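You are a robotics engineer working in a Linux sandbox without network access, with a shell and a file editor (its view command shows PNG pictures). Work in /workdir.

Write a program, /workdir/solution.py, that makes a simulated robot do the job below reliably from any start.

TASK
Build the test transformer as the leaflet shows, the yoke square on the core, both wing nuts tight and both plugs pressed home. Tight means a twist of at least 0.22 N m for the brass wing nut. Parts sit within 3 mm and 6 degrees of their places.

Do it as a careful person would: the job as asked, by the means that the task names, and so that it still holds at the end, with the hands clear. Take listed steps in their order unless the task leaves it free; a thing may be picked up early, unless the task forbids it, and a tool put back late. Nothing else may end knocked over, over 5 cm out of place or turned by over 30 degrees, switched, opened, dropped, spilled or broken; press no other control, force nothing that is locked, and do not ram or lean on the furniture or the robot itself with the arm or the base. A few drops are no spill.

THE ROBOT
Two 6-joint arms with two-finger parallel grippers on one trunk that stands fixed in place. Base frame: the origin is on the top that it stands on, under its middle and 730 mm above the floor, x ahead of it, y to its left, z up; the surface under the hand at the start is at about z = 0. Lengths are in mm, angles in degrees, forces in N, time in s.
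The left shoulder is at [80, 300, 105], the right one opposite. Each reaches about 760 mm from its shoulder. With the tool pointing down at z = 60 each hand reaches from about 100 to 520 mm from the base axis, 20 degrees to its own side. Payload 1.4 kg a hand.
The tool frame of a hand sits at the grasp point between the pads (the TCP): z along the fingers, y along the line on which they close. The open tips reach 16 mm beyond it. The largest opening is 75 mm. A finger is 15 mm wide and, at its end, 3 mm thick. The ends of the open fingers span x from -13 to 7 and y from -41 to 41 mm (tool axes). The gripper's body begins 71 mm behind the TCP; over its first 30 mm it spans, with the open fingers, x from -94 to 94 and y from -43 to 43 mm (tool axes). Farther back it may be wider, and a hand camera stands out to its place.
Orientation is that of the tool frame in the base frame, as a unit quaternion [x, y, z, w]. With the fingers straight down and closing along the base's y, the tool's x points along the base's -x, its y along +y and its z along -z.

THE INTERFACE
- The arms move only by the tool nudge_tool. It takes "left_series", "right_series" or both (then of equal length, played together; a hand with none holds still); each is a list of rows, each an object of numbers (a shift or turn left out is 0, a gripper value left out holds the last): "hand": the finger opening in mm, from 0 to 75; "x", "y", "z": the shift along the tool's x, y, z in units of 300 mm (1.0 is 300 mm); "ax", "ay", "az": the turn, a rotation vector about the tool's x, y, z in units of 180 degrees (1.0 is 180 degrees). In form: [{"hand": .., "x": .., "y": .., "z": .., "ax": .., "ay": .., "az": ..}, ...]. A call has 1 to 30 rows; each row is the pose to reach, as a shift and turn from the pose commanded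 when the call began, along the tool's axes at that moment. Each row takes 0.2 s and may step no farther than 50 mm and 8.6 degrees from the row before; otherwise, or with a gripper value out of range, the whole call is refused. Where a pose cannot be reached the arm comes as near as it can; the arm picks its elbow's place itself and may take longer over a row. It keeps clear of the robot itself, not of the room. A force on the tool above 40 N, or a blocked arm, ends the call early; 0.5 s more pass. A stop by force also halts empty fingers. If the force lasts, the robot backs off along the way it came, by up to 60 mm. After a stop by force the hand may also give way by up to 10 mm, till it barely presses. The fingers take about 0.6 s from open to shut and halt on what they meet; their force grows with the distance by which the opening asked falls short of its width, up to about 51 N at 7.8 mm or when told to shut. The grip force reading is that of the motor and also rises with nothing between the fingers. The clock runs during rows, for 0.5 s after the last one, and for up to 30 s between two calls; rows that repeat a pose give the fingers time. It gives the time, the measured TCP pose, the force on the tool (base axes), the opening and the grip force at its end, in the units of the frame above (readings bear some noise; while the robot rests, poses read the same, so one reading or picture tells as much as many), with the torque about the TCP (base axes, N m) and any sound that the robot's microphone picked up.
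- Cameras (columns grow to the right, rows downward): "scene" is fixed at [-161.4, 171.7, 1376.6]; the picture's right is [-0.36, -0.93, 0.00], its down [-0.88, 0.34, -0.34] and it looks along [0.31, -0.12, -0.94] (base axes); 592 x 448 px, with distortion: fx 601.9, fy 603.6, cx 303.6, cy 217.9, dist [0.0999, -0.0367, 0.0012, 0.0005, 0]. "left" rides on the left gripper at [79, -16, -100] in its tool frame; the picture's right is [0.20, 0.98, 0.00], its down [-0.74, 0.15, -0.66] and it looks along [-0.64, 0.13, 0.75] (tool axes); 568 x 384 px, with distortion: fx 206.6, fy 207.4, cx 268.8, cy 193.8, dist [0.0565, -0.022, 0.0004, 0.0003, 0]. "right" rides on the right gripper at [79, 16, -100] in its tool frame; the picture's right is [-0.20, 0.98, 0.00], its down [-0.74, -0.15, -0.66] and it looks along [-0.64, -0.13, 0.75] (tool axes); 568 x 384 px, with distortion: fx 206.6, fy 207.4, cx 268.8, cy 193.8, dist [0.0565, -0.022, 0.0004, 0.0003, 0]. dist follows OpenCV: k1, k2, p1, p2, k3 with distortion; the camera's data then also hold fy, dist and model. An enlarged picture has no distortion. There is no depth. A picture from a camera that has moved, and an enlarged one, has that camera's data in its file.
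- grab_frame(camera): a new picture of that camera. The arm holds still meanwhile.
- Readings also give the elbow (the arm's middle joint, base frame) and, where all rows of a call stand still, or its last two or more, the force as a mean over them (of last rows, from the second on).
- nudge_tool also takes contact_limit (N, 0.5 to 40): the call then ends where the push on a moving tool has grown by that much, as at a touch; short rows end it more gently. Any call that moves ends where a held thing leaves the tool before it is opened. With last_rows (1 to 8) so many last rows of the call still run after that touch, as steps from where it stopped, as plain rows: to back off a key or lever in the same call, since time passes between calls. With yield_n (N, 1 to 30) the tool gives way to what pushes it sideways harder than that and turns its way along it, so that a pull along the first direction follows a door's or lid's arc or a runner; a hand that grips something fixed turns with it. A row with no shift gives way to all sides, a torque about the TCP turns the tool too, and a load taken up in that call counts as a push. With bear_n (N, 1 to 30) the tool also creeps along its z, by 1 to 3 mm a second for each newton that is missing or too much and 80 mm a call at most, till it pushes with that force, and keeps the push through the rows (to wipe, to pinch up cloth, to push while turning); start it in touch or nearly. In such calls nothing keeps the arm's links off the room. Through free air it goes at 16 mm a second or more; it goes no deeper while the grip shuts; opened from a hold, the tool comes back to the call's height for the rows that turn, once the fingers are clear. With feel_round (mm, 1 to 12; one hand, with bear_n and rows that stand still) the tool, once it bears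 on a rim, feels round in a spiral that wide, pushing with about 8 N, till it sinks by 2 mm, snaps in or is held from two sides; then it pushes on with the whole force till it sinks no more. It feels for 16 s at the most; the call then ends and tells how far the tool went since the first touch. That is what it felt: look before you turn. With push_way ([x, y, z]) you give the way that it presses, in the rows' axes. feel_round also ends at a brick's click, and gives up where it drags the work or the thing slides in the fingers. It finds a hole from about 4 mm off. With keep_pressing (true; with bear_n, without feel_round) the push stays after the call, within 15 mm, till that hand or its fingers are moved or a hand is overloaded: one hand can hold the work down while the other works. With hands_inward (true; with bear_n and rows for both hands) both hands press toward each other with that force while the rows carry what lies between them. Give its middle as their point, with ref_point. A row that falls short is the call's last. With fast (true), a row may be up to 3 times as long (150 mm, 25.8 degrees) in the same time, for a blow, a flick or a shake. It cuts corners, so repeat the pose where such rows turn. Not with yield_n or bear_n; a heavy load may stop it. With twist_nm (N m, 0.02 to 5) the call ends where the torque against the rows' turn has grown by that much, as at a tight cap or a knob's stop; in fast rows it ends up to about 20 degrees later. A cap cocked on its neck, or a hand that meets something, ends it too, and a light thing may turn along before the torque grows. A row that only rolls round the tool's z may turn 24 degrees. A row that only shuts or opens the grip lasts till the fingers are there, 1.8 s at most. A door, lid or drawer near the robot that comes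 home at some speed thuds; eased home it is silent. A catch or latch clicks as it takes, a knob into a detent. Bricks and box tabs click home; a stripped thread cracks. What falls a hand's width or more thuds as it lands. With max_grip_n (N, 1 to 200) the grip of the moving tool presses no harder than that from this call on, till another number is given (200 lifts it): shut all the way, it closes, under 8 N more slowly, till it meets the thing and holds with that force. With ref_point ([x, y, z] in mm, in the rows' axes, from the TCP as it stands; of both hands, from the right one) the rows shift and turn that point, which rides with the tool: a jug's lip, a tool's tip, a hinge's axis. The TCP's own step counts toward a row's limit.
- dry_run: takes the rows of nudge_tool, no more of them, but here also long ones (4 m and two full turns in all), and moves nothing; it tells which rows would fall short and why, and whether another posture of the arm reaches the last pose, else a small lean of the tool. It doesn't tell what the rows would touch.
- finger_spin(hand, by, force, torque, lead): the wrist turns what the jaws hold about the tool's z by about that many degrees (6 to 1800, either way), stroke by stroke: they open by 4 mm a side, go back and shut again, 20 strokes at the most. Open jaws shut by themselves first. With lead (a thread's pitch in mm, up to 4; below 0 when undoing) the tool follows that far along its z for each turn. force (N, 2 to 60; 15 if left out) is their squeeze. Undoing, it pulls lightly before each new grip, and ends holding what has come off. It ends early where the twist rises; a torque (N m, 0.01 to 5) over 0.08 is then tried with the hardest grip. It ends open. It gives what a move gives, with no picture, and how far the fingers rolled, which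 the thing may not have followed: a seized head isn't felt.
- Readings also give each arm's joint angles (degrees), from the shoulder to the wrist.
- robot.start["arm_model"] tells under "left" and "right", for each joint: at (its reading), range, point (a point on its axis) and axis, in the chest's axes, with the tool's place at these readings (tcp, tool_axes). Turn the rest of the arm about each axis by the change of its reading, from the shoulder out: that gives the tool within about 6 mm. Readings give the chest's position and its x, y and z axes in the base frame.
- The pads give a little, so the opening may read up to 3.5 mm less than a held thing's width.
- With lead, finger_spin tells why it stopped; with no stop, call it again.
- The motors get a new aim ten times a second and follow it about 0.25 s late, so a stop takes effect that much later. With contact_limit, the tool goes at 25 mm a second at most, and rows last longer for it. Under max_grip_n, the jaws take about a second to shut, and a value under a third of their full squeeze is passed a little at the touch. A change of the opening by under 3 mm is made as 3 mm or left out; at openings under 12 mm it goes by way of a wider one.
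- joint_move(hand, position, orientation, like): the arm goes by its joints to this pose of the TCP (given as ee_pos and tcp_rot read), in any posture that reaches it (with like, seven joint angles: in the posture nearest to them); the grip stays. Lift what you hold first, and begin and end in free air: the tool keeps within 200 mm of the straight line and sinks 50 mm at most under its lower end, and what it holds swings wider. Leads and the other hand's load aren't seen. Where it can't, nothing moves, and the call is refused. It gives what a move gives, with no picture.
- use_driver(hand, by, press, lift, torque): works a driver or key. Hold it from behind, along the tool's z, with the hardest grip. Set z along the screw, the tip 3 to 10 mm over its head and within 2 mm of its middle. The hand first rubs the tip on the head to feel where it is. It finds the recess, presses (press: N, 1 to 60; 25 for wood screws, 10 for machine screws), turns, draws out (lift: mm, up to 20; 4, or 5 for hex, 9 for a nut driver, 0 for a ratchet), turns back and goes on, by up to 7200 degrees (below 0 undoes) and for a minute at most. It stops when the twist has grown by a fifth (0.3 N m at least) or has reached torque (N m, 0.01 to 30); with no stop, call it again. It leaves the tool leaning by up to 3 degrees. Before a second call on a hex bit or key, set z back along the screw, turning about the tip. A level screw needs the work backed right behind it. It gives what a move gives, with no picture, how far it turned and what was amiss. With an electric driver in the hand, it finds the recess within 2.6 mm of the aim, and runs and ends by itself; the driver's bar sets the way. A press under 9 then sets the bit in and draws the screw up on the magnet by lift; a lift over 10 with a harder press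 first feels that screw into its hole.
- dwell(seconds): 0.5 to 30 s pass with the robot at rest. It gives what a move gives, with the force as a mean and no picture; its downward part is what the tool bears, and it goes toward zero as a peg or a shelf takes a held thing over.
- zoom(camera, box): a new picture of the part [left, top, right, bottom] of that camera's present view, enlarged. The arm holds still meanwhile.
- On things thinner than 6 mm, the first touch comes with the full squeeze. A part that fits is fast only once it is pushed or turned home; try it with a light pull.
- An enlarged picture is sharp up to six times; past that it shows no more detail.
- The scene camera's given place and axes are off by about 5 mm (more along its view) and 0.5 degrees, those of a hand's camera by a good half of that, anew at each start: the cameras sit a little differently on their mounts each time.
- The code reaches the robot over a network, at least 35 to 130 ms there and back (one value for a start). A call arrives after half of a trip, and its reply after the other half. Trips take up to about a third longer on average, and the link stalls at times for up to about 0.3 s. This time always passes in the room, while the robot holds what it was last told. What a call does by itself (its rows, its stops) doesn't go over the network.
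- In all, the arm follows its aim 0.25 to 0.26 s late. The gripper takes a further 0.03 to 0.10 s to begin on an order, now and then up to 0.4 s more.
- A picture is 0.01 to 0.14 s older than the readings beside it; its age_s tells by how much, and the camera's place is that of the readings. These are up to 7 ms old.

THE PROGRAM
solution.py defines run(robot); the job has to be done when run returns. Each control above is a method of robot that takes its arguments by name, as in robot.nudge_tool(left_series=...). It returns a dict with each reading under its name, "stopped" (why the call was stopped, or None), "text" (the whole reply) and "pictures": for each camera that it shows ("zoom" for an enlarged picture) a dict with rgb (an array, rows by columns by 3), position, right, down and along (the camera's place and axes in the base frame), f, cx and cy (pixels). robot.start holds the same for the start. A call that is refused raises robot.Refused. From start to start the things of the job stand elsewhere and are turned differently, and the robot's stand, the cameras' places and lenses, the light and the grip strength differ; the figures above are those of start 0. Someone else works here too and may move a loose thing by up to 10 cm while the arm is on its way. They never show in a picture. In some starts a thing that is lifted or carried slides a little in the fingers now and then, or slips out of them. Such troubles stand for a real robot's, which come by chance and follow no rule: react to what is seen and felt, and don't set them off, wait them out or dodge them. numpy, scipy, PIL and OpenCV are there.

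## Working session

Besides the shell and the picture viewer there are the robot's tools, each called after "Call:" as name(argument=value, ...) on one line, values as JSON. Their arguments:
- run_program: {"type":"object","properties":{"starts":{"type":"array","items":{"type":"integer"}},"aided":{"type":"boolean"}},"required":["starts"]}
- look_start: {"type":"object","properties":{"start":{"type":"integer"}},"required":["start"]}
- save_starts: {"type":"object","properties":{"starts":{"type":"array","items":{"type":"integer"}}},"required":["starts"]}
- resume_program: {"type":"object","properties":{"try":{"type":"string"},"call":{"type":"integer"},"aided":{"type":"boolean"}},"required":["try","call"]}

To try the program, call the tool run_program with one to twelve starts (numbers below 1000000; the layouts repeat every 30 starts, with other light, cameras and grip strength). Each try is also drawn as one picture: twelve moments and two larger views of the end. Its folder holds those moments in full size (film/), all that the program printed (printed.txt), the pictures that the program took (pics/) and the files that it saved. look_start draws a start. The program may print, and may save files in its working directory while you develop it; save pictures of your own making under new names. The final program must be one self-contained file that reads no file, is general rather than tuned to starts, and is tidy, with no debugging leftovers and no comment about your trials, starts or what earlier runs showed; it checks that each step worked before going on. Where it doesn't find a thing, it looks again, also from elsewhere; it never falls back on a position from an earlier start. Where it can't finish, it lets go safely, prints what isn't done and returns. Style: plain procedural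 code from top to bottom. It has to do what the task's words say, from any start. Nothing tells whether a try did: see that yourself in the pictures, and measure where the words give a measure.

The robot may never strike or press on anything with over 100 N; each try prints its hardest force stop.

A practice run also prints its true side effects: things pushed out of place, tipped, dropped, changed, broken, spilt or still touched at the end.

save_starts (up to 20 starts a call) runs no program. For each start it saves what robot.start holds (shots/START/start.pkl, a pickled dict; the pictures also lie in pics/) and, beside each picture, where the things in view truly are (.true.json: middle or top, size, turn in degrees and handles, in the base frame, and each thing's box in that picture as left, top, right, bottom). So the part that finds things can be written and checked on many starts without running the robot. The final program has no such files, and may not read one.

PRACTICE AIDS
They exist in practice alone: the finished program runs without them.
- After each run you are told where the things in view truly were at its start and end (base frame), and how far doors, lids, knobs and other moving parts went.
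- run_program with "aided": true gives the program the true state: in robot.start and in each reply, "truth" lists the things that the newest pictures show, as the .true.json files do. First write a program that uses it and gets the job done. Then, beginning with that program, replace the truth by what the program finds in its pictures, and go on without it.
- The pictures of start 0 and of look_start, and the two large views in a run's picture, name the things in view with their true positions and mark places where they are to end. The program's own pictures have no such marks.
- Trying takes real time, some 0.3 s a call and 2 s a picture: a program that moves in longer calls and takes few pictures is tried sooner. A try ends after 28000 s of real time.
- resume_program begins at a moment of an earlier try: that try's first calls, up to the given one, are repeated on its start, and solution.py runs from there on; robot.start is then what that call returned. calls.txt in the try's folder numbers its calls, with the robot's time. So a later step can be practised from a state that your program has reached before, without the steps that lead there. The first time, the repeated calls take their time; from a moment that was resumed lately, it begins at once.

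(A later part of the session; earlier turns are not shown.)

```bash
cd /workdir; cat src/20_fit.py src/25_paint.py
```

```text
# ---------------------------------------------------------------- fitting models to pictures

def to_pixels(picture, points):
    """Where points of the camera's frame show in an enlarged picture."""
    return points[..., :2] / np.maximum(points[..., 2:], 1.0) * picture["f"] + picture["middle"]


def in_picture(picture, pixels, rim=3):
    height, width = picture["image"].shape[:2]
    return (pixels > rim).all(-1) & (pixels < (width - 1 - rim, height - 1 - rim)).all(-1)


def sample(image, pixels):
    flat = pixels.reshape(len(pixels), -1, 2).astype(np.float32)
    values = cv2.remap(image, flat, None, cv2.INTER_LINEAR, borderMode=cv2.BORDER_REPLICATE)
    return values.reshape(pixels.shape[:-1] + image.shape[2:])


def cast(points, shape, pose, growth=0.0):
    """Follows the rays to points of the camera's frame: the share of the way to the first solid, and which."""
    shares, hits = np.full(len(points), np.inf), np.full(len(points), -1)
    rays, eye = unit(points), inv(pose)[:3, 3]
    for k, (centre, radius) in enumerate(zip(apply(pose, shape["middles"]), norm(shape["halves"] + growth))):
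        near = np.flatnonzero(centre @ centre - (rays @ centre) ** 2 < radius ** 2)
        if len(near):
            faces = shape["faces"][k]
            slope = points[near] @ (pose[:3, :3] @ faces[:, :3].T)
            cross = (growth - faces[:, :3] @ eye - faces[:, 3]) / np.where(np.abs(slope) < 1e-9, 1e-9, slope)
            enter = np.where(slope < 0, cross, 0).max(1)
            first = enter < np.minimum(np.where(slope >= 0, cross, np.inf).min(1), shares[near])
            shares[near[first]], hits[near[first]] = enter[first], k
    return shares, hits


def hidden(points, screens):
    """Which points of the camera's frame lie behind one of the screens: (model, pose, growth)."""
    behind = np.zeros(len(points), bool)
    for shape, pose, growth in screens:
        behind |= cast(points, shape, pose, growth)[0] < 1
    return behind


def seen_edges(shape, pose, picture, screens, gap=5.0, most=500):
    """The samples of a model's edges that show in the picture, about gap pixels apart."""
    edges = shape["edges"]
    sight = inv(pose)[:3, 3] - edges[:, :3]
    front1, front2 = (sight * edges[:, 6:9]).sum(1) >= 0, (sight * edges[:, 9:12]).sum(1) >= 0
    edges = edges[np.where(edges[:, 13] > 0, front1 | front2, front1 != front2)]
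    points = apply(pose, edges[:, :3])
    pixels = to_pixels(picture, points)
    length = norm(to_pixels(picture, points + edges[:, 3:6] @ pose[:3, :3].T) - pixels) * edges[:, 12]
    length *= in_picture(picture, pixels) & (points[:, 2] > 10)
    steps = np.floor(np.cumsum(length) / max(gap, length.sum() / (1.5 * most)))
    keep = np.flatnonzero(np.diff(steps, prepend=0) > 0)
    return edges[keep[~hidden(points[keep], [(shape, pose, -0.12), *screens])]]


def project_edges(edges, pose, picture):
    """The samples' pixels and the normals of the edges there."""
    points = apply(pose, edges[:, :3])
    pixels = to_pixels(picture, points)
    way = unit(to_pixels(picture, points + 0.1 * edges[:, 3:6] @ pose[:3, :3].T) - pixels)
    return pixels, way[:, ::-1] * (-1, 1)


def find_steps(picture, pixels, normals, reach):
    """The three clearest steps in colour across each sample: their offsets and their weights."""
    offsets = np.arange(-reach - 2, reach + 3, dtype=float)
    line = pixels[:, None] + offsets[:, None] * normals[:, None]
    sideways = normals[:, None, ::-1] * (-1.5, 1.5)
    profile = sum(sample(picture["image"], line + k * sideways) for k in (-1, 0, 1)) / 3
    step = norm(profile[:, 2:] - profile[:, :-2]) / 2
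    a, b, c = step[:, :-2], step[:, 1:-1], step[:, 2:]
    peak = np.where((b >= a) & (b > c) & (b > picture["grain"]), b, 0)
    place = offsets[2:-2] + 0.5 * (a - c) / np.minimum(a - 2 * b + c, -1e-6)
    best = np.argsort(-peak, axis=1)[:, :3]
    peak, place = np.take_along_axis(peak, best, 1), np.take_along_axis(place, best, 1)
    return np.where(peak > 0, place, 1e3), peak / (peak + 3 * picture["grain"]) * np.sqrt(peak / (peak[:, :1] + 1e-6))


def edge_jacobian(edges, pose, picture, normals):
    """How the samples move across their edges as the model shifts and turns in its own frame."""
    points = apply(pose, edges[:, :3])
    slope = np.c_[normals, -(normals * points[:, :2]).sum(1) / points[:, 2]] * (picture["f"] / points[:, 2:])
    slope = slope @ pose[:3, :3]
    return np.c_[slope, np.radians(np.cross(edges[:, :3], slope))]


def refine(shape, pose, pictures, screens, doubt, reaches=(8, 5, 3, 2), prior=None):
    """Fits the pose of a model in the camera's frame; doubt is the covariance of the prior pose.

    Gives the pose, the share of the visible edges that were met, their number, and what the
    pictures tell about the pose as an information matrix.
    """
    prior, stiffness = pose if prior is None else prior, np.linalg.inv(doubt)
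    fit = {"pose": pose, "met": 0.0, "count": 0, "information": np.zeros((6, 6))}
    for reach in reaches:
        views = []
        for picture in pictures:
            edges = seen_edges(shape, pose, picture, screens)
            if len(edges) > 5:
                pixels, normals = project_edges(edges, pose, picture)
                views.append((picture, edges, pixels, normals, *find_steps(picture, pixels, normals, reach)))
        if not views:
            break
        for width in (0.6 * reach, 0.45 * reach, 0.35 * reach, 0.3 * reach):
            rows, misses, weights = [], [], []
            for picture, edges, pixels, normals, place, clear in views:
                miss = place - ((to_pixels(picture, apply(pose, edges[:, :3])) - pixels) * normals).sum(1)[:, None]
                weight = clear / (1 + (miss / width) ** 2) ** 2
                best = np.arange(len(edges)), weight.argmax(1)
                rows.append(edge_jacobian(edges, pose, picture, normals))
                misses.append(miss[best])
                weights.append(weight[best])
            rows, misses, weights = np.vstack(rows), np.concatenate(misses), np.concatenate(weights)
            information = rows.T @ (rows * weights[:, None]) / max(width, 1.0) ** 2 / 2
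            pull = rows.T @ (weights * misses) / max(width, 1.0) ** 2 / 2 + stiffness @ to_six(inv(pose) @ prior)
            pose = pose @ from_six(np.linalg.solve(information + stiffness, pull))
        fit = {"pose": pose, "met": np.mean(np.abs(misses) < 1.0), "count": len(misses), "information": information}
    return fit


def prepare(shot, mat):
    """An enlarged picture, made ready for fitting."""
    image = cv2.GaussianBlur(shot["rgb"].astype(np.float32), (0, 0), 0.8)
    grain = np.median(norm(image[::4, 2::4] - image[::4, :-2:4][:, :image[:, 2::4].shape[1]])) / 2
    return {"image": image, "f": shot["f"], "middle": np.array([shot["cx"], shot["cy"]]), "grain": 1.2 + 1.5 * grain,
            "mat": mat}


# ---------------------------------------------------------------- finding things by their paints

# The ranges of log(red / green), log(blue / green) and log(brightness), each against the mat's.
PAINTS = {"red": ((0.6, 9), (-0.35, 0.1), (-9, 9)), "blue": ((-0.5, 0.25), (0.2, 0.9), (-9, 9)),
          "brass": ((0.2, 0.65), (-9, -0.22), (-9, 9)), "brown": ((0.38, 0.7), (-0.38, -0.13), (-0.7, 0.2)),
          "dark": ((0.18, 0.33), (-0.18, 0.02), (-9, -0.15)), "tan": ((0.3, 0.52), (-0.58, -0.25), (-0.7, 0.5)),
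          "yellow": ((0.22, 0.5), (-9, -0.6), (-0.4, 0.6)), "steel": ((0.15, 0.33), (-0.2, -0.05), (0.05, 9)),
          "slate": ((-0.03, 0.12), (0.07, 0.14), (-0.5, 0.3))}


def tints(image):
    logs = np.log(image[::2, ::2].astype(np.float32) + 6)
    return np.dstack([logs[..., 0] - logs[..., 1], logs[..., 2] - logs[..., 1], logs.max(-1)])


def mat_tint(tint, guess=(-0.27, 0.14, 5.1), within=(0.17, 0.15, 0.8)):
    """The mat's colour in a picture: that of the pixels which are near the guess."""
    mat = (np.abs(tint - guess) < within).all(-1)
    return np.median(tint[mat], axis=0) if mat.mean() > 0.03 else np.array(guess)


def paint_map(picture, paint):
    """How much each pixel of a picture, at half its size, looks like a paint."""
    if "tints" not in picture:
        tint = tints(picture["image"])
        picture["tints"] = tint - mat_tint(tint, picture["mat"], (0.09, 0.05, 0.6))
    if paint not in picture:
        low, high = np.array(PAINTS[paint]).T
        beyond = np.maximum(np.maximum(low - picture["tints"], picture["tints"] - high), 0) / (0.045, 0.045, 0.15)
        deep_shade = np.clip(-0.6 - picture["tints"][..., 2], 0, 0.6) * (paint == "dark")
        picture[paint] = np.maximum(np.exp(-0.5 * (beyond ** 2).sum(-1)), deep_shade)
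    return picture[paint]


def depth_map(picture, screens):
    """How far the nearest of the screens is from the camera, at a quarter of the picture's size."""
    height, width = picture["image"].shape[:2]
    pixels = np.stack(np.meshgrid(np.arange(0, width, 4), np.arange(0, height, 4)), -1)
    rays = np.c_[((pixels - picture["middle"]) / picture["f"]).reshape(-1, 2), np.ones(pixels.size // 2)]
    depths = [cast(rays, shape, pose, growth + 0.5)[0] for shape, pose, growth in screens]
    return np.min([np.full(len(rays), np.inf), *depths], axis=0).reshape(pixels.shape[:2])


def look_up(values, pixels, step):
    cells = np.clip(np.rint(pixels / step).astype(int), 0, np.array(values.shape[1::-1]) - 1)
    return values[cells[..., 1], cells[..., 0]]


def swatch(shape, pose, across=20):
    """Points that show on a model at this pose, with their paints, and points just around it, with none."""
    growth = 2 + 0.04 * np.ptp(shape["corners"], axis=0).min()
    corners = apply(pose, shape["corners"] + growth * np.sign(shape["corners"] - shape["corners"].mean(0)))
    middle, size, angle = cv2.minAreaRect((corners[:, :2] / np.maximum(corners[:, 2:], 20)).astype(np.float32))
    step = np.sqrt(size[0] * size[1]) / across
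    grid = np.stack(np.meshgrid(*[np.arange(step / 2, s, step) - s / 2 for s in size]), -1).reshape(-1, 2)
    rays = np.c_[grid @ turn("z", -angle)[:2, :2] + middle, np.ones(len(grid))]
    shares, solids = cast(rays, shape, pose)
    shares[solids < 0] = cast(rays[solids < 0], shape, pose, growth)[0]
    hit = np.isfinite(shares)
    return apply(inv(pose), rays[hit] * shares[hit, None]), np.array([*shape["paints"], ""])[solids[hit]]


def likeness(shape, poses, picture, depths, across=20):
    """For like poses of a model: how well its paints show in the picture, and how much of it is in view."""
    points, paints = swatch(shape, poses[0], across)
    points = points @ poses[:, :3, :3].transpose(0, 2, 1) + poses[:, None, :3, 3]
    pixels = to_pixels(picture, points)
    inside, nearest = in_picture(picture, pixels, 0), look_up(depths, pixels, 4)
    seen, total, weight = inside & (nearest > points[..., 2] - 2), 0.0, 1e-9
    for paint in PAINTS.keys() & set(paints):
        own = paints == paint
        share = seen[:, own] / np.sqrt(own.sum())
        total = total + (share * look_up(paint_map(picture, paint), pixels[:, own], 2)).sum(1)
        weight = weight + share.sum(1) + 0.05 * np.sqrt(own.sum())
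    rim = paints == ""
    free = (inside & np.isinf(nearest))[:, rim]
    spill = (free * look_up(paint_map(picture, shape["paints"][0]), pixels[:, rim], 2)).sum(1) / (free.sum(1) + 2)
    return total / weight - 0.6 * spill, seen[:, ~rim].mean(1)


def scatter(pose, sixes):
    poses = np.tile(EYE, (len(sixes), 1, 1))
    poses[:, :3, :3], poses[:, :3, 3] = Rotation.from_rotvec(np.radians(sixes[:, 3:])).as_matrix(), sixes[:, :3]
    return pose @ poses


def align_paints(shape, pose, picture, depths, doubt):
    """The pose, within the doubt, at which a model's paints show best."""
    random, stiffness = np.random.default_rng(1), np.linalg.inv(doubt)
    mean, width = np.zeros(6), 1.5 * doubt
    for _ in range(6):
        sixes = np.vstack([mean, random.multivariate_normal(mean, width, 300, method="eigh")])
        score = likeness(shape, scatter(pose, sixes), picture, depths, 28)[0]
        best = sixes[np.argsort(0.004 * ((sixes @ stiffness) * sixes).sum(1) - score)[:25]]
        mean, width = best.mean(0), 0.8 * np.cov(best.T) + 0.2 * width
    return pose @ from_six(mean)


def judge(fit, shape, picture, depths):
    """Adds to a fit how much of the model is in view, and its worth from 0 to 1."""
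    like, seen = likeness(shape, fit["pose"][None], picture, depths, 28)
    worth = (fit["met"] * np.clip(like[0] + 0.35, 0, 1) + 0.4 * max(like[0] - 0.65, 0)) * min(1, fit["count"] / 30)
    return dict(fit, seen=seen[0], like=like[0], worth=worth)


def match(shape, pose, picture, screens, doubt, good=0.75, depths=None):
    """Fits a model that is near this pose: by its edges, and unless that is good, by its paints first."""
    depths = depth_map(picture, screens) if depths is None else depths
    random, fits = np.random.default_rng(2), []
    for attempt in range(7):
        if attempt == 1:
            aligned = align_paints(shape, pose, picture, depths, doubt)
        first = pose if attempt == 0 else aligned
        if attempt > 1:
            first = first @ from_six(0.35 * random.multivariate_normal(np.zeros(6), doubt, method="eigh"))
        reaches = (8, 5, 3, 2) if attempt == 1 else (16, 11, 8, 5, 3, 2)
        fits.append(judge(refine(shape, first, [picture], screens, doubt, reaches, pose), shape, picture, depths))
        if fits[-1]["worth"] > good + 0.1 - 0.03 * attempt:
            break
    return max(fits, key=lambda fit: fit["worth"])


def blobs(picture, paint, size, camera, height, depths, area):
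    """The places at this height, inside the area, where unexplained patches of a paint and of that size show."""
    rows, columns = depths.shape
    pixels = np.stack(np.meshgrid(np.arange(columns), np.arange(rows)), -1) * 4.0
    rays = np.dstack([(pixels - picture["middle"]) / picture["f"], np.ones(depths.shape)]) @ camera[:3, :3].T
    far = (height - camera[2, 3]) / np.minimum(rays[..., 2], -0.05)
    places = camera[:3, 3] + rays * far[..., None]
    inside = ((places[..., :2] > area[0]) & (places[..., :2] < area[1])).all(-1) & np.isinf(depths)
    if not inside.any():
        return []
    patch = cv2.resize(paint_map(picture, paint), (columns, rows), interpolation=cv2.INTER_AREA) * inside
    sigma = 0.3 * size * picture["f"] / np.median(far[inside]) / 4
    strength = cv2.GaussianBlur(patch, (0, 0), sigma) - 0.6 * cv2.GaussianBlur(patch, (0, 0), 2.5 * sigma)
    peaks = (strength == cv2.dilate(strength, np.ones((2 * int(sigma) + 3,) * 2))) & (strength > 0.1)
    return places[peaks][np.argsort(-strength[peaks])][:5]


def planar_doubt(shape, pose, *deviations):
    """A doubt along the base's axes about a model's middle, in the model's own frame."""
    lever = carry(inv(pose) @ shift(*apply(pose, shape["corners"].mean(0))))
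    return lever @ spread(*deviations) @ lever.T


def guesses(shape, ways, picture, camera, depths, area):
    """Where a model may lie in a picture, going by its paints: (score, pose, how far off it may be)."""
    middle, extent, back = shape["corners"].mean(0), np.ptp(shape["corners"], axis=0), inv(camera)
    size = 0.8 * np.sqrt(np.prod(np.sort(extent)[1:]))
    for place in blobs(picture, shape["paints"][0], size, camera, apply(ways[0][0], middle)[2] + 4, depths, area):
        for rest, turns in ways:
            rest = shift(*-apply(rest, middle)[:2]) @ rest
            steps = np.maximum(np.abs(rest[:2, :3]) @ extent, 30) * 0.09
            grid = np.array([(0, 0)] + [(i, j) for i in range(-3, 4) for j in range(-3, 4)]) * steps
            for angle in turns:
                poses = scatter(shift(*place[:2]) @ turn("z", angle), np.c_[grid, np.zeros((len(grid), 4))]) @ rest
                like, seen = likeness(shape, back @ poses, picture, depths, 15)
                corners = shape["corners"] @ poses[:, :2, :3].transpose(0, 2, 1) + poses[:, None, :2, 3]
                score = like * np.minimum(seen + 0.15, 1) * ((corners > area[0]) & (corners < area[1])).all((1, 2))
                yield score.max(), poses[score.argmax()], steps.mean()
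```

```bash
cd /workdir; cat src/30_arm.py src/40_room.py
```

```text
# ---------------------------------------------------------------- the arms' kinematics

SHOULDER = {"left": shift(60, 300, 105), "right": shift(60, -300, 105)}
LINKS = [(shift(), "z"), (shift(20), "y"), (shift(0, 0, 264), "y"), (shift(245, 0, 60), "y"),
         (shift(74), "z"), (shift(35.3), "x")]
FLANGE = shift(131, 0, -44) @ turn("y", 90)
LOWEST, HIGHEST = np.array([-125, -60, -88, -88, -88, -118]), np.array([125, 118, 80, 88, 88, 118])
DOWN = turn("y", 180)


def chain(base, joints):
    """The frames of the six joints and of the tool."""
    frames = [base]
    for (link, axis), angle in zip(LINKS, joints):
        frames.append(frames[-1] @ link @ turn(axis, angle))
    return frames[1:] + [frames[-1] @ FLANGE]


def solve(base, poses):
    """The joint angles for one tool pose or many; NaN where it is out of reach."""
    wrist = inv(base) @ poses @ inv(LINKS[5][0] @ FLANGE)
    x, y, z = wrist[..., 0, 3], wrist[..., 1, 3], wrist[..., 2, 3]
    yaw = np.arctan2(y, x)
    ahead = np.cos(yaw) * wrist[..., 0, 0] + np.sin(yaw) * wrist[..., 1, 0]
    across = [np.cos(yaw) * wrist[..., 1, k] - np.sin(yaw) * wrist[..., 0, k] for k in range(3)]
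    pitch = np.arctan2(-wrist[..., 2, 0], ahead)
    out, up = np.hypot(x, y) - 20 - 74 * np.cos(pitch), z + 74 * np.sin(pitch)
    span = np.hypot(out, up)
    with np.errstate(invalid="ignore"):
        upper = np.arctan2(out, up) - np.arccos((264 ** 2 + span ** 2 - 245 ** 2 - 60 ** 2) / (2 * 264 * span))
    fore = np.arctan2(60, 245) - np.arctan2(up - 264 * np.cos(upper), out - 264 * np.sin(upper))
    return np.degrees(np.stack([yaw, upper, fore - upper, pitch - fore, np.arcsin(np.clip(across[0], -1, 1)),
                                np.arctan2(-across[2], across[1])], -1))


def leeway(joints):
    """The degrees left to the nearest joint limit."""
    return np.nan_to_num(np.minimum(joints - LOWEST, HIGHEST - joints).min(-1), nan=-99)


def pointing(heading, tilt=0.0, lean=0.0):
    """A tool that points down, tilted toward this heading, which is away from its camera."""
    return turn("z", heading) @ turn("y", -tilt) @ turn("x", lean) @ DOWN


# ---------------------------------------------------------------- calibration
# The unknowns: for each arm the error of its base (6), its joints (6) and its tool (6),
# and then the stand's x, y and turn.

FIRST = {"left": 0, "right": 18}
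ARM_DOUBT = [7, 4, 3, 0.5, 0.9, 0.5] + [0.5, 0.7, 0.7, 2.5, 2, 2] + [2, 2, 2, 0.4, 0.4, 0.4]
READING_DOUBT = spread(0.5, 0.5, 0.5, 0.15, 0.15, 0.15)


def true_chain(side, joints):
    error = S["errors"][FIRST[side]:]
    frames = chain(SHOULDER[side] @ from_six(error[:6]), joints + error[6:12])
    return frames[:6] + [frames[6] @ from_six(error[12:18])]


def tool_at(side, joints=None):
    """Where the tool truly is at these readings of the joints, or at the present ones."""
    return true_chain(side, S[side]["joints"] if joints is None else joints)[6]


def camera_at(side, joints=None):
    return tool_at(side, joints) @ S[side]["mount"]


def joints_for(side, poses):
    """The readings at which the tool truly has these poses."""
    error = S["errors"][FIRST[side]:]
    return solve(SHOULDER[side] @ from_six(error[:6]), poses @ inv(from_six(error[12:18]))) - error[6:12]


def stand_pose():
    return shift(*S["errors"][36:38]) @ turn("z", S["errors"][38])


def error_slopes(side, joints, pose):
    """How a thing that the camera sees at this pose seems to move, in its own frame, with the unknowns."""
    frames, back, first = true_chain(side, joints), inv(pose), FIRST[side]
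    slopes = np.zeros((6, 39))
    slopes[:, first:first + 6] = carry(back @ SHOULDER[side])
    for k, (_, axis) in enumerate(LINKS):
        slopes[:, first + 6 + k] = carry(back @ frames[k])[:, 3 + "xyz".index(axis)]
    slopes[:, first + 12:first + 18] = carry(back @ frames[6])
    return slopes


def reading_doubt(side, joints, pose):
    lever = carry(inv(pose) @ camera_at(side, joints))
    return lever @ READING_DOUBT @ lever.T


def sight_doubt(side, joints, pose):
    """How unsure it is where a thing of the stand's frame shows to the camera."""
    slopes = error_slopes(side, joints, pose)
    slopes[:, 36:] = -carry(inv(pose) @ stand_pose())[:, [0, 1, 5]]
    return slopes @ S["error doubt"] @ slopes.T + reading_doubt(side, joints, pose)


def calibrate():
    """Fits the unknowns to all sightings: of the stand, and of things that lie level on the mat."""
    stiffness = np.linalg.inv(spread(*ARM_DOUBT, *ARM_DOUBT, 1e4, 1e4, 30))
    for _ in range(3):
        matrix, pull = stiffness.copy(), -stiffness @ S["errors"]
        for side, joints, seen, doubt, height in S["sightings"]:
            pose = camera_at(side, joints) @ seen
            slopes, doubt = error_slopes(side, joints, pose), doubt + reading_doubt(side, joints, pose)
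            if height is None:
                miss, rows = to_six(inv(stand_pose()) @ pose), slice(0, 6)
                slopes[[0, 1, 5], [36, 37, 38]] = -1
            else:
                miss, rows = to_six(inv(level(pose, height)) @ pose), slice(2, 5)
            slopes, miss, weight = slopes[rows], miss[rows], np.linalg.inv(doubt[rows, rows])
            weight /= 1 + miss @ weight @ miss / 30 * (len(S["sightings"]) > 8)
            matrix += slopes.T @ weight @ slopes
            pull -= slopes.T @ weight @ miss
        S["error doubt"] = np.linalg.inv(matrix)
        S["errors"] = S["errors"] + S["error doubt"] @ pull
    for part in S["parts"].values():
        if part["seat"] is not None:
            part["pose"] = stand_pose() @ part["seat"]


def level(pose, height):
    return shift(*pose[:2, 3], height) @ turn("z", bearing(pose[:2, 0]))


# ---------------------------------------------------------------- keeping clear of things

# A finger from its tip on: z, the x of its back edge, its thickness.
FINGER = np.array([(16, -5, 3), (-12, -29, 9.5), (-32, -49, 16), (-45, -75, 21), (-52, -93, 23), (-60, -93, 24)])
# Round the stand: the table, the board, and the strip behind it with the basket and the leaflet.
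ROOM = model(fill=[("any", block((-900, 900), (-900, 900), (-90, 0))), ("any", block((-145, 185), (-440, 440), (-90, MAT))),
                   ("any", block((192, 900), (-900, 900), (0, 160))), ("any", block((270, 900), (-900, 900), (0, 280)))])
TRUNK = model(fill=[("any", block((-45, 45), (-45, 45), (0, 800)))]
              + [("any", block((15, 105), (y - 50, y + 50), (0, 150))) for y in (-300, 300)])
FOREARM = model(fill=[("any", block((-40, 290), (-45, 45), (-40, 110)))])
WRIST = model(fill=[("any", block((-95, 100), (-65, 65), (-250, 16)))])


@lru_cache(maxsize=None)
def hand_model(opening):
    """The hand as it hides things from the cameras."""
    solids = [block((-94, 10), (-43, 43), (-85, -57)), block((-80, -8), (-36, 36), (-200, -85))]
    for s in (1, -1):
        for rows in zip(FINGER, FINGER[1:]):
            solids.append(np.array([(x, s * (opening / 2 + y), z) for z, back, thick in rows
                                    for x in (back, 6.5) for y in (0, thick)]))
    return model(fill=[("any", p) for p in solids])


@lru_cache(maxsize=None)
def hand_balls(side, opening):
    """Balls (x, y, z, radius) that cover the hand, with more to spare the farther they are from the tips."""
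    balls = []
    for z in (16, 13, 9, 4, -2, -9, -17, -26, -35, -44, -52, -60):
        back, thick = (np.interp(-z, -FINGER[:, 0], FINGER[:, k]) for k in (1, 2))
        spare = 0.04 * (16 - z)
        balls += [(x, s * (opening / 2 + y), z, spare) for s in (1, -1) for y in (spare, thick)
                  for x in np.linspace(back, 6, 3 + int((16 - z) / 9))]
    balls += [(x, y, -71, 17) for x in np.linspace(-80, -4, 6) for y in np.linspace(-30, 30, 5)]
    balls += [(-44, 0, z, 36) for z in (-100, -125, -150)]
    camera = np.array([86, -18 if side == "left" else 18, -107])
    balls += [(*p, 11) for p in np.linspace((-15, 0, -125), camera, 10)] + [(*camera, 24)]
    return np.array(balls, float)


def held_balls(shape, grip):
    """Points on a held part, in the tool's frame."""
    edges = shape["edges"]
    points = edges[::max(1, len(edges) // 150), :3]
    return np.c_[apply(grip, points), np.zeros(len(points))]


def arm_balls(side, joints):
    frames = true_chain(side, joints)
    points = [frames[k][:3, 3] for k in (3, 4, 5)] + list(apply(frames[2], [(x, 0, 40) for x in (0, 60, 120, 180)]))
    return np.c_[points, np.full(len(points), 48.0)]


def obstacles(side, without=()):
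    """All that an arm has to keep clear of: (model, the inverse of its pose)."""
    other = true_chain(other_side(side), S[other_side(side)]["joints"])
    found = [(ROOM, stand_pose()), (FOREARM, other[2]), (WRIST, other[6])]
    found += [(part["shape"], part["pose"]) for name, part in S["parts"].items()
              if part["pose"] is not None and name not in without]
    return [(shape, inv(pose)) for shape, pose in found]


def other_side(side):
    return "right" if side == "left" else "left"


def gaps(balls, poses, things, most=25.0):
    """For each pose: the least distance between balls in its frame and these obstacles."""
    least = np.full(len(poses), float(most))
    for shape, back in things:
        local = back @ poses
        points = balls[:, :3] @ local[:, :3, :3].transpose(0, 2, 1) + local[:, None, :3, 3]
        reach = balls[:, 3:] + most
        pose, ball = np.nonzero(((points > shape["corners"][0] - reach) & (points < shape["corners"][-1] + reach)).all(-1))
        if len(pose):
            beyond = np.abs(points[pose, ball][:, None] - shape["middles"]) - shape["halves"]
            distance = norm(np.maximum(beyond, 0)) + np.minimum(beyond.max(-1), 0)
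            np.minimum.at(least, pose, distance.min(1) - balls[ball, 3])
    return least


def gap(balls, pose, things):
    return gaps(balls, pose[None], things)[0]


def arm_gap(side, joints, balls, things):
    links = arm_balls(side, joints)
    return min(gap(balls, tool_at(side, joints), things), gap(links, EYE, things), gap(links[:3], EYE, [(TRUNK, EYE)]))


def moving_balls(side, opening=None):
    """The hand with what it holds."""
    arm = S[side]
    balls = hand_balls(side, round(arm["opening"] if opening is None else opening))
    if arm["holds"]:
        balls = np.vstack([balls, held_balls(S["parts"][arm["holds"]]["shape"], arm["grip"])])
    return balls


def strides(a, b, millimetres, degrees):
    """How many steps of that size the tool needs between two sets of joint angles."""
    poses = [chain(EYE, q)[6] for q in np.linspace(a, b, 7)]
    return 6 * max((np.array(apart(p, q)) / (millimetres, degrees)).max() for p, q in zip(poses, poses[1:]))


def find_way(side, goal, opening=None):
    """Joint angles to pass on a free way to the goal: straight, or raised and drawn in as little as will do."""
    start, balls, things = S[side]["joints"], moving_balls(side, opening), obstacles(side)
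    spare = [min(12, arm_gap(side, q, balls, things) - 1.5) for q in (start, goal)]
    known = {}

    def free(a, b):
        if (key := (*a, *b)) not in known:
            count = int(strides(a, b, 14, 5)) + 2
            first, last = (s if q is end else 12 for s, q, end in zip(spare, (a, b), (start, goal)))
            known[key] = all(arm_gap(side, a + (b - a) * k / count, balls, things)
                             >= min(12, first + 2 * k - 2, last + 2 * (count - k) - 2)
                             for k in sorted(range(1, count + 1), key=lambda k: k % 4))
        return known[key]

    detours = [(0, 0), (7, 0), (14, 0), (14, 8), (22, 0), (24, 14), (32, 0), (36, 14), (45, 5)]
    for pair in sorted(((a, b) for a in detours for b in detours), key=lambda pair: np.sum(pair)):
        vias = [np.clip(q + (0, -up, inward, 0, 0, 0), LOWEST, HIGHEST)
                for q, (up, inward) in zip((start, goal), pair) if up]
        way = [start, *vias, goal]
        if all(free(a, b) for a, b in zip(way, way[1:])):
            return way[1:]
    return None
```

```bash
cd /workdir; cat src/50_move.py src/60_look.py src/65_find.py
```

```text
# ---------------------------------------------------------------- moving
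# The joints are springs with friction. So each aim leads the angles that are wanted: by
# what friction holds back, by the sag under the load, and by the force to be exerted.

STIFFNESS = np.array([80, 80, 80, 10, 10, 10])  # N m per radian
FRICTION = np.array([0.15, 0.26, 0.25, 0.22, 0.2, 0.18])  # degrees
WEIGHTS = {"red coil": 3.0, "blue coil": 3.0, "yoke": 5.5, "bar": 2.0, "plate": 0.4}  # N


def note_readings(reply):
    S["time"] = reply["time"]
    for side in SIDES:
        pose = shift(*reply[side + "_ee_pos"])
        pose[:3, :3] = Rotation.from_quat(reply[side + "_tcp_rot"]).as_matrix()
        S[side].update(joints=solve(SHOULDER[side], pose), reading=pose, width=reply[side + "_grip_width"],
                       force=np.array(reply[side + "_ft_force"]), moment=np.array(reply[side + "_moment"]))


def compliance(side, joints, point):
    """The matrix that takes a force (N) at a point, and a torque (N m), to the joints' give."""
    frames = true_chain(side, joints)
    axes = np.array([frame[:3, "xyz".index(axis)] for frame, (_, axis) in zip(frames, LINKS)])
    levers = (point - np.array([frame[:3, 3] for frame in frames[:6]])) / 1000
    return np.degrees(np.c_[np.cross(axes, levers), axes] / STIFFNESS[:, None])


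def aim_for(side, joints, load=(0, 0, 0, 0, 0, 0), point=(0, 0, 14)):
    """The aim that keeps these angles while a point of the tool's frame exerts a force and a torque."""
    arm, tool = S[side], tool_at(side, joints)
    aim = joints + arm["droop"] + compliance(side, joints, apply(tool, point)) @ load
    if arm["holds"] in WEIGHTS:
        middle = apply(tool @ arm["grip"], S["parts"][arm["holds"]]["shape"]["corners"].mean(0))
        aim += compliance(side, joints, middle)[:, 2] * WEIGHTS[arm["holds"]]
    return aim


def send(side, aims, opening=None, fast=False):
    """Plays joint aims as rows, with one opening or one for each. Tells why the robot stopped early, if it did."""
    arm, steps = S[side], []
    for before, aim, hand in zip([arm["aim"], *aims], aims, np.broadcast_to(opening, len(aims))):
        distance, angle = apart(chain(EYE, before)[6], chain(EYE, aim)[6])
        count = 1 + int(max(distance / 47, angle / (25 if fast else 8.2)))
        steps += [(step, hand) for step in np.linspace(before, aim, count + 1)[1:]]
    for first in range(0, len(steps), 30):
        back, rows = inv(chain(EYE, arm["aim"])[6]), []
        for aim, hand in steps[first:first + 30]:
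            six = to_six(back @ chain(EYE, aim)[6]) / (300, 300, 300, 180, 180, 180)
            rows.append(dict(zip(("x", "y", "z", "ax", "ay", "az"), six.tolist())))
            if hand is not None:
                rows[-1]["hand"] = arm["opening"] = float(hand)
        reply = S["robot"].nudge_tool(**{side + "_series": rows}, **({"fast": True} if fast else {}))
        note_readings(reply)
        arm["aim"] = arm["joints"] if reply["stopped"] else aim
        if reply["stopped"]:
            note("STOPPED " + reply["stopped"])
            return reply["stopped"]
    return None


def play(side, path, opening=None, loads=None, point=(0, 0, 14), fast=False):
    """Leads the arm through these joint angles, with a load to exert at each if there is any."""
    arm, rubbing, aims = S[side], np.zeros(6), []
    if leeway(np.array(path)).min() < -0.5:
        return "out of reach"
    for k, (before, joints) in enumerate(zip([arm["joints"], *path], path)):
        rubbing = np.clip(rubbing + (joints - before) / 0.08, -1, 1)
        aims.append(aim_for(side, joints, np.zeros(6) if loads is None else loads[k], point) + FRICTION * rubbing)
    return send(side, aims, opening, fast)


def rows_along(way, millimetres=44.0, degrees=7.8):
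    """Joint angles along a way, in steps no longer than that, which begin and end gently."""
    path, legs = [], list(zip(way, way[1:]))
    for k, (a, b) in enumerate(legs):
        length = strides(a, b, millimetres, degrees)
        head, tail = [0.5] * (k == 0), [0.5, 0.15] * (k == len(legs) - 1)
        steps = np.array(head + [1.0] * max(int(np.ceil(length - sum(head + tail))), not head + tail) + tail)
        path += [a + (b - a) * share for share in np.cumsum(steps) / steps.sum()]
    return path


def travel(side, goal, opening=None):
    """Takes the arm round all that is known to the goal's joint angles. Tells whether it got there."""
    arm = S[side]
    way = find_way(side, goal, opening) if leeway(goal) > 0 else None
    if way is None or play(side, rows_along([arm["joints"], *way], 32.0 if arm["holds"] else 44.0) + [goal], opening):
        return False
    arm["droop"] = arm["droop"] + 0.1 * np.clip(goal - arm["joints"], -0.6, 0.6)
    return True


def line(side, start, goal, step):
    """Joint angles that take the tool straight from one pose to another, and gently to rest."""
    distance, angle = apart(start, goal)
    count = int(max(distance / step, angle / 3.5)) + 1
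    shares = [*(np.arange(1, count) / count), 1 - 0.25 / count, 1]
    return list(joints_for(side, np.array([between(start, goal, share) for share in shares])))


def glide(side, goal, step=10.0, opening=None):
    return play(side, line(side, tool_at(side), goal, step), opening)


def downward(newtons):
    return np.array([0, 0, -newtons, 0, 0, 0.0])


def open_to(side, opening, rows=3):
    return send(side, [S[side]["aim"]] * rows, opening)


# ---------------------------------------------------------------- taking pictures

def camera_pose(shot):
    pose = shift(*shot["position"])
    pose[:3, :3] = Rotation.from_matrix(np.array([shot["right"], shot["down"], shot["along"]]).T).as_matrix()
    return pose


def box_around(lens, points):
    """The part of a camera's view that shows these points of its frame."""
    size = np.array(lens["rgb"].shape[1::-1])
    flat = points[:, :2] / np.maximum(points[:, 2:], 10)
    flat *= 1 + lens["dist"][0] * np.minimum(norm(flat), 1)[:, None] ** 2 * 0.7
    pixels = np.clip(flat * lens["f"] + (lens["cx"], lens["cy"]), 0, size)
    half = size / 2 * np.clip((np.ptp(pixels, axis=0) / size).max(), 1 / 6, 1)
    middle = np.clip((pixels.min(0) + pixels.max(0)) / 2, half, size - half)
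    return np.round(np.r_[middle - half, middle + half]).astype(int).tolist()


def enlarge(side, points):
    """An enlarged picture of a hand's camera that shows these points of its frame."""
    shot = S["robot"].zoom(camera=side, box=box_around(S[side]["lens"], points))["pictures"]["zoom"]
    S[side]["joints"] = solve(SHOULDER[side], camera_pose(shot) @ inv(S[side]["read mount"]))
    other = tool_at(other_side(side))
    return dict(prepare(shot, S[side]["mat"]), side=side, joints=S[side]["joints"], width=S[side]["width"],
                other=other if norm((other - tool_at(side))[:3, 3]) < 450 else None)


def around(centre, radius):
    """Points round a place, for framing it."""
    return centre + radius * np.vstack([np.eye(3), -np.eye(3)])


def camera_of(picture):
    return camera_at(picture["side"], picture["joints"])


def screens_for(picture, without=()):
    """What may hide things in a hand camera's picture, in its frame."""
    side, back = picture["side"], inv(camera_of(picture))
    screens = [(part["shape"], back @ part["pose"], 0.3) for name, part in S["parts"].items()
               if part["pose"] is not None and name not in without]
    hands = [(S[side], inv(S[side]["mount"]), picture["width"], 1.5)]
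    if picture["other"] is not None:
        hands.append((S[other_side(side)], back @ picture["other"], S[other_side(side)]["width"], 3.0))
    for arm, tool, width, growth in hands:
        screens.append((hand_model(round(width)), tool, growth))
        if arm["holds"] and arm["holds"] not in without:
            screens.append((S["parts"][arm["holds"]]["shape"], tool @ arm["grip"], 0.7))
    return screens


def viewpoints(side, target, distances, way=(0, 0, -1)):
    """Joint angles from which the camera has the target clear of the fingers, best first.

    Best is to look along the given way from the first distance, with little travel.
    """
    arm = S[side]
    heading = bearing(target - SHOULDER[side][:3, 3])
    turns = np.array([pointing(heading + h, t) for h in range(-120, 121, 20) for t in range(-30, 61, 6)])
    poses, costs = [], []
    for rank, distance in enumerate(distances):
        for above in (16, 23, 30):
            sight = turn("x", above)[:3, 2] * distance
            tools = turns.copy()
            tools[:, :3, 3] = target - turns[:, :3, :3] @ apply(arm["mount"], sight)
            slant = np.degrees(np.arccos(np.clip(turns[:, :3, :3] @ arm["mount"][:3, :3] @ unit(sight) @ way, -1, 1)))
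            poses.append(tools)
            costs.append(np.maximum(slant, 12) + 8 * rank)
    joints = joints_for(side, np.vstack(poses))
    costs = np.concatenate(costs) + 0.15 * np.abs(joints - arm["joints"]).max(1)
    balls, things = moving_balls(side), obstacles(side)
    usable = np.flatnonzero(leeway(joints) > 1)
    for k in usable[np.argsort(costs[usable])]:
        tool = tool_at(side, joints[k])
        if apply(tool, balls[:, :3])[:, 2].min() > S["headroom"] and arm_gap(side, joints[k], balls, things) > 18:
            yield joints[k]


def go_and_see(side, target, distances, way=(0, 0, -1)):
    """Brings the camera to where it sees the target well."""
    for _, joints in zip(range(4), viewpoints(side, np.asarray(target, float), distances, way)):
        if travel(side, joints):
            return True
    return False


# ---------------------------------------------------------------- finding the stand and the parts

# All things on the board, the large ones first, since they are then ruled out in the search for the small.
KINDS = {"stand": "stand", "red coil": "red coil", "blue coil": "blue coil", "plate": "plate", "bar": "bar",
         "plate rack": "plate rack", "bar rack": "bar rack", "yoke": "yoke", "holder": "holder",
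         "first spacer": "spacer", "second spacer": "spacer", "lamp plug": "lamp plug",
         "bridging plug": "bridging plug", "first nut": "nut", "second nut": "nut"}
SMALL = ("nut", "lamp plug", "bridging plug")
PARKED = {"left": np.array([35, -15, -5, 85, 0, 0.0]), "right": np.array([-35, -15, -5, 85, 0, 0.0])}


def begin(robot):
    S.clear()
    S.update(robot=robot, errors=np.zeros(39), sightings=[], headroom=180, left={}, right={})
    S["parts"] = {name: {"kind": kind, "shape": SHAPES[kind], "pose": None, "seat": None} for name, kind in KINDS.items()}
    note_readings(robot.start)
    for side in SIDES:
        arm, lens = S[side], robot.start["pictures"][side]
        mount = inv(arm["reading"]) @ camera_pose(lens)
        arm.update({"aim": arm["joints"], "opening": arm["width"], "holds": None, "grip": None, "lens": lens,
                    "droop": np.zeros(6),
                    "read mount": mount, "mount": mount, "mat": mat_tint(tints(lens["rgb"]))})


def spot_stand():
    """Finds the stand roughly with the scene camera. The arms make way if they hide it."""
    lens, shape = S["robot"].start["pictures"]["scene"], SHAPES["stand"]
    area = np.array([(150, -290), (520, 290)])
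    points = apply(inv(camera_pose(lens)), block(*area.T, (0, 0)))
    for outward in (None, 0, 40, -30):
        for side, s in zip(SIDES, (1, -1)):
            if outward is not None:
                raised = np.r_[S[side]["joints"][0], PARKED[side][1:]]
                play(side, rows_along([S[side]["joints"], raised, PARKED[side] + (s * outward, 0, 0, 0, 0, 0)]))
        shot = S["robot"].zoom(camera="scene", box=box_around(lens, points))["pictures"]["zoom"]
        picture, camera = prepare(shot, mat_tint(tints(shot["rgb"]))), camera_pose(shot)
        depths = depth_map(picture, [])
        found = sorted(guesses(shape, [(EYE, range(-30, 31, 10))], picture, camera, depths, area), key=lambda g: -g[0])
        fits = [match(shape, inv(camera) @ pose, picture, [], planar_doubt(shape, pose, step, step, 15, 1, 1, 5), 0.6, depths)
                for _, pose, step in found[:4]]
        best = max(fits, key=lambda fit: fit["worth"], default=None)
        note("spot", best)
        if best and best["worth"] > 0.45:
            pose = camera @ best["pose"]
            S["errors"][36:] = *pose[:2, 3], bearing(pose[:2, 0])
            S["error doubt"] = spread(*ARM_DOUBT, *ARM_DOUBT, 14, 14, 2)
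            S["parts"]["stand"].update(seat=EYE, pose=stand_pose())
            return True
    return False


def find_fingertips(side):
    """Corrects the camera's place on the hand by the open fingertips."""
    arm = S[side]
    back, half = inv(arm["read mount"]), arm["width"] / 2
    pictures = [enlarge(side, apply(back, block((-10, 8), (y - 5, y + 5), (0, 20)))) for y in (-half, half)]
    doubt = carry(arm["read mount"]) @ spread(3, 3, 5, 0.1, 0.1, 0.1) @ carry(arm["read mount"]).T
    tips = tips_model(arm["width"])
    fits = [refine(tips, shift(x, y, z) @ back, pictures, [], doubt, (30, 22, 15, 10, 6, 4, 3), back)
            for x in (-3.5, 0, 3.5) for y in (-3, 0, 3) for z in (-8, 0, 8)]
    best = max(fits, key=lambda fit: fit["met"])
    print("tips", side, round(best["met"], 2), (best["pose"] @ inv(back))[:3, 3].round(1))
    if best["met"] > 0.72:
        arm["mount"] = inv(best["pose"])
    return best["met"] > 0.72


def see_stand(side, about=(0, 0, 70), radius=130):
    """Looks at the stand from where the hand is. Gives its pose as it shows from there, and calibrates by it."""
    picture = enlarge(side, around(apply(inv(camera_at(side)) @ stand_pose(), about), radius))
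    doubt = 2 * sight_doubt(side, picture["joints"], stand_pose())
    fit = match(SHAPES["stand"], inv(camera_of(picture)) @ stand_pose(), picture, screens_for(picture, ["stand"]), doubt, 0.7)
    note("stand", fit)
    if fit["met"] < 0.58 or fit["count"] < 40:
        return None
    S["sightings"].append((side, picture["joints"], fit["pose"], np.linalg.inv(fit["information"] + 1e-3 * np.eye(6)), None))
    calibrate()
    return camera_of(picture) @ fit["pose"]


def calibrate_arm(side):
    """Shows the stand to a hand's camera from several sides."""
    inward, tips, count = (-1 if side == "left" else 1), False, 0
    for way in ((7, 0, -7), (4, 4 * inward, -8), (0, 7 * inward, -7), (6, 3 * inward, -6), (2, 0, -9)):
        if (count < 3 or not tips) and go_and_see(side, apply(stand_pose(), (-10, 0, 60)), (260, 230, 200), unit(np.array(way))):
            tips = tips or find_fingertips(side)
            count += see_stand(side, (-10, 0, 60), 150) is not None
    return tips and count >= 2


def board_area(margin=0.0):
    return stand_pose()[:2, 3] + np.array([(-150 - margin, -445 - margin), (185, 445 + margin)])


def overlaps(name, pose):
    """Whether a part at this pose would lie deep inside a thing that is known."""
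    others = [(part["shape"], inv(part["pose"])) for other, part in S["parts"].items()
              if part["pose"] is not None and other != name and (other != "holder" or "plug" not in name)]
    return gap(held_balls(S["parts"][name]["shape"], EYE), pose, others) < -4.5


def search(name, pictures, usual=True, fits=()):
    """Looks for a part all over these pictures, and notes where it lies if it is there."""
    part, found, tried, fits = S["parts"][name], [], [], list(fits)
    shape, small = part["shape"], part["kind"] in SMALL
    ways = rests(part["kind"])[:1 + small + (part["kind"] == "nut")] if usual else rests(part["kind"])
    part["pose"] = None
    for picture in pictures:
        screens = screens_for(picture)
        view = picture, screens, depth_map(picture, screens)
        found += [(*guess, view) for guess in guesses(shape, ways, picture, camera_of(picture), view[2], board_area(55 * small))]
    found.sort(key=lambda guess: -guess[0])
    for score, pose, step, (picture, screens, depths) in found:
        if len(tried) == 10 or score < max(0.35, 0.7 * found[0][0]):
            break
        if not any(seen is picture and apart(pose, other)[0] < 15 and apart(pose, other)[1] < 25 for seen, other in tried):
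            tried.append((picture, pose))
            doubt = planar_doubt(shape, pose, step, step, 3, 1 + 5 * small, 1 + 5 * small, 7)
            fit = match(shape, inv(camera_of(picture)) @ pose, picture, screens, doubt, 0.8, depths)
            if not overlaps(name, camera_of(picture) @ fit["pose"]):
                fits.append((fit["worth"] * min(1, fit["seen"] + 0.15), fit, picture))
    worth, fit, picture = max(fits, key=lambda entry: entry[0], default=(0, None, None))
    note("search " + name, fit)
    if worth > 0.56:
        note_pose(name, fit, picture)
    return part["pose"] is not None


def note_pose(name, fit, picture):
    """Notes where a part was seen. One that lies level on the mat or its rack also calibrates the arm."""
    part, pose = S["parts"][name], camera_of(picture) @ fit["pose"]
    height = rests(part["kind"])[0][0][2, 3]
    sure = part["kind"] not in SMALL and fit["worth"] > 0.75 and fit["seen"] > 0.7
    if sure and abs(pose[2, 3] - height) < 5 and apart(pose, level(pose, height))[1] < 3:
        doubt = np.linalg.inv(fit["information"] + 1e-3 * np.eye(6)) + spread(0, 0, 0.5, 0.2, 0.2, 0)
        S["sightings"].append((picture["side"], picture["joints"], fit["pose"], doubt, height))
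        calibrate()
    part["pose"] = pose = camera_of(picture) @ fit["pose"]
    if name + " rack" in S["parts"] and S["parts"][name + " rack"]["pose"] is None and abs(pose[2, 3] - MAT - 12) < 5:
        S["parts"][name + " rack"]["pose"] = level(pose, MAT)


def survey(side, places, distances=(290, 250, 215)):
    """Pictures of these places on the board, given from the stand."""
    pictures = []
    for x, y in places:
        target = apply(stand_pose(), (x, y, MAT))
        if go_and_see(side, target, distances):
            pictures.append(enlarge(side, apply(inv(camera_at(side)), target + block((-100, 100), (-125, 125), (0, 0)))))
    return pictures


def at_rest(kind, pose):
    """The pose in which a part would rest that was seen like this, or None if it is near none."""
    middle = SHAPES[kind]["corners"].mean(0)
    for rest, _ in rests(kind):
        spin = pose[:3, :3] @ rest[:3, :3].T
        near = turn("z", bearing((spin[0, 0] + spin[1, 1], spin[1, 0] - spin[0, 1]))) @ rest
        miss = apply(pose, middle) - apply(near, middle)
        if abs(miss[2]) < 4 and apart(pose, near)[1] < (11 if kind == "nut" else 6):
            return shift(*miss[:2]) @ near
    return None


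def frame_part(side, shape, pose, margin):
    """An enlarged picture of a model at this pose."""
    corners = shape["corners"]
    return enlarge(side, apply(inv(camera_at(side)) @ pose, corners + margin * np.sign(corners - corners.mean(0))))


def see_part(side, name, unsure=4.0):
    """Looks at a loose part from where the hand is. Tells whether it is still about where it was."""
    part = S["parts"][name]
    shape, rest = part["shape"], at_rest(part["kind"], part["pose"])
    pose, tilt = (part["pose"], 5) if rest is None else (rest, 1)
    anew = unsure > 3 and part["kind"] in SMALL
    picture = frame_part(side, shape, pose, 4 + 2 * unsure + 8 * anew)
    doubt = planar_doubt(shape, pose, unsure, unsure, 3 if rest is None else 1.5, tilt, tilt, 1 + unsure)
    fit = match(shape, inv(camera_of(picture)) @ pose, picture, screens_for(picture, [name]), doubt, 0.8)
    note("see " + name, fit)
    if anew and fit["worth"] < 0.8:
        return search(name, [picture], False, [(fit["worth"], fit, picture)])
    if fit["worth"] > 0.56:
        note_pose(name, fit, picture)
    return fit["worth"] > 0.56


def grip_doubt(side, scale):
    """How a held part may have slid and swung between the pads."""
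    lever = carry(inv(S[side]["grip"]) @ shift(0, 0, 8))
    return lever @ spread(scale, 0.7, scale, 1.0, 2 * scale, 1.0) @ lever.T


def see_held(side, unsure=2.0):
    """Looks how the part sits in the hand. Tells whether it is there."""
    arm = S[side]
    shape, back = S["parts"][arm["holds"]]["shape"], inv(arm["mount"])
    picture = frame_part(side, shape, tool_at(side) @ arm["grip"], 4 + 2 * unsure)
    screens = [(hand_model(round(picture["width"])), back, 1.5)]
    for scale in (unsure, 3 * unsure):
        fit = match(shape, back @ arm["grip"], picture, screens, grip_doubt(side, scale), 0.75)
        note("held " + arm["holds"], fit)
        if fit["worth"] > 0.55 or (fit["met"] > 0.68 and fit["worth"] > 0.4):
            print("   moved in hand", to_six(shift(0, 0, -8) @ arm["mount"] @ fit["pose"] @ inv(arm["grip"]) @ shift(0, 0, 8)).round(1))
            arm["grip"] = arm["mount"] @ fit["pose"]
            return True
    return False


def note(what, fit=None, *more):
    if isinstance(fit, dict): print("%6.1f %s met %.2f like %.2f seen %.2f n %d" % (S.get("time", 0), what, fit["met"], fit["like"], fit["seen"], fit["count"]))
    else: print("%6.1f" % S.get("time", 0), what, *([] if fit is None else [fit]), *more)
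```

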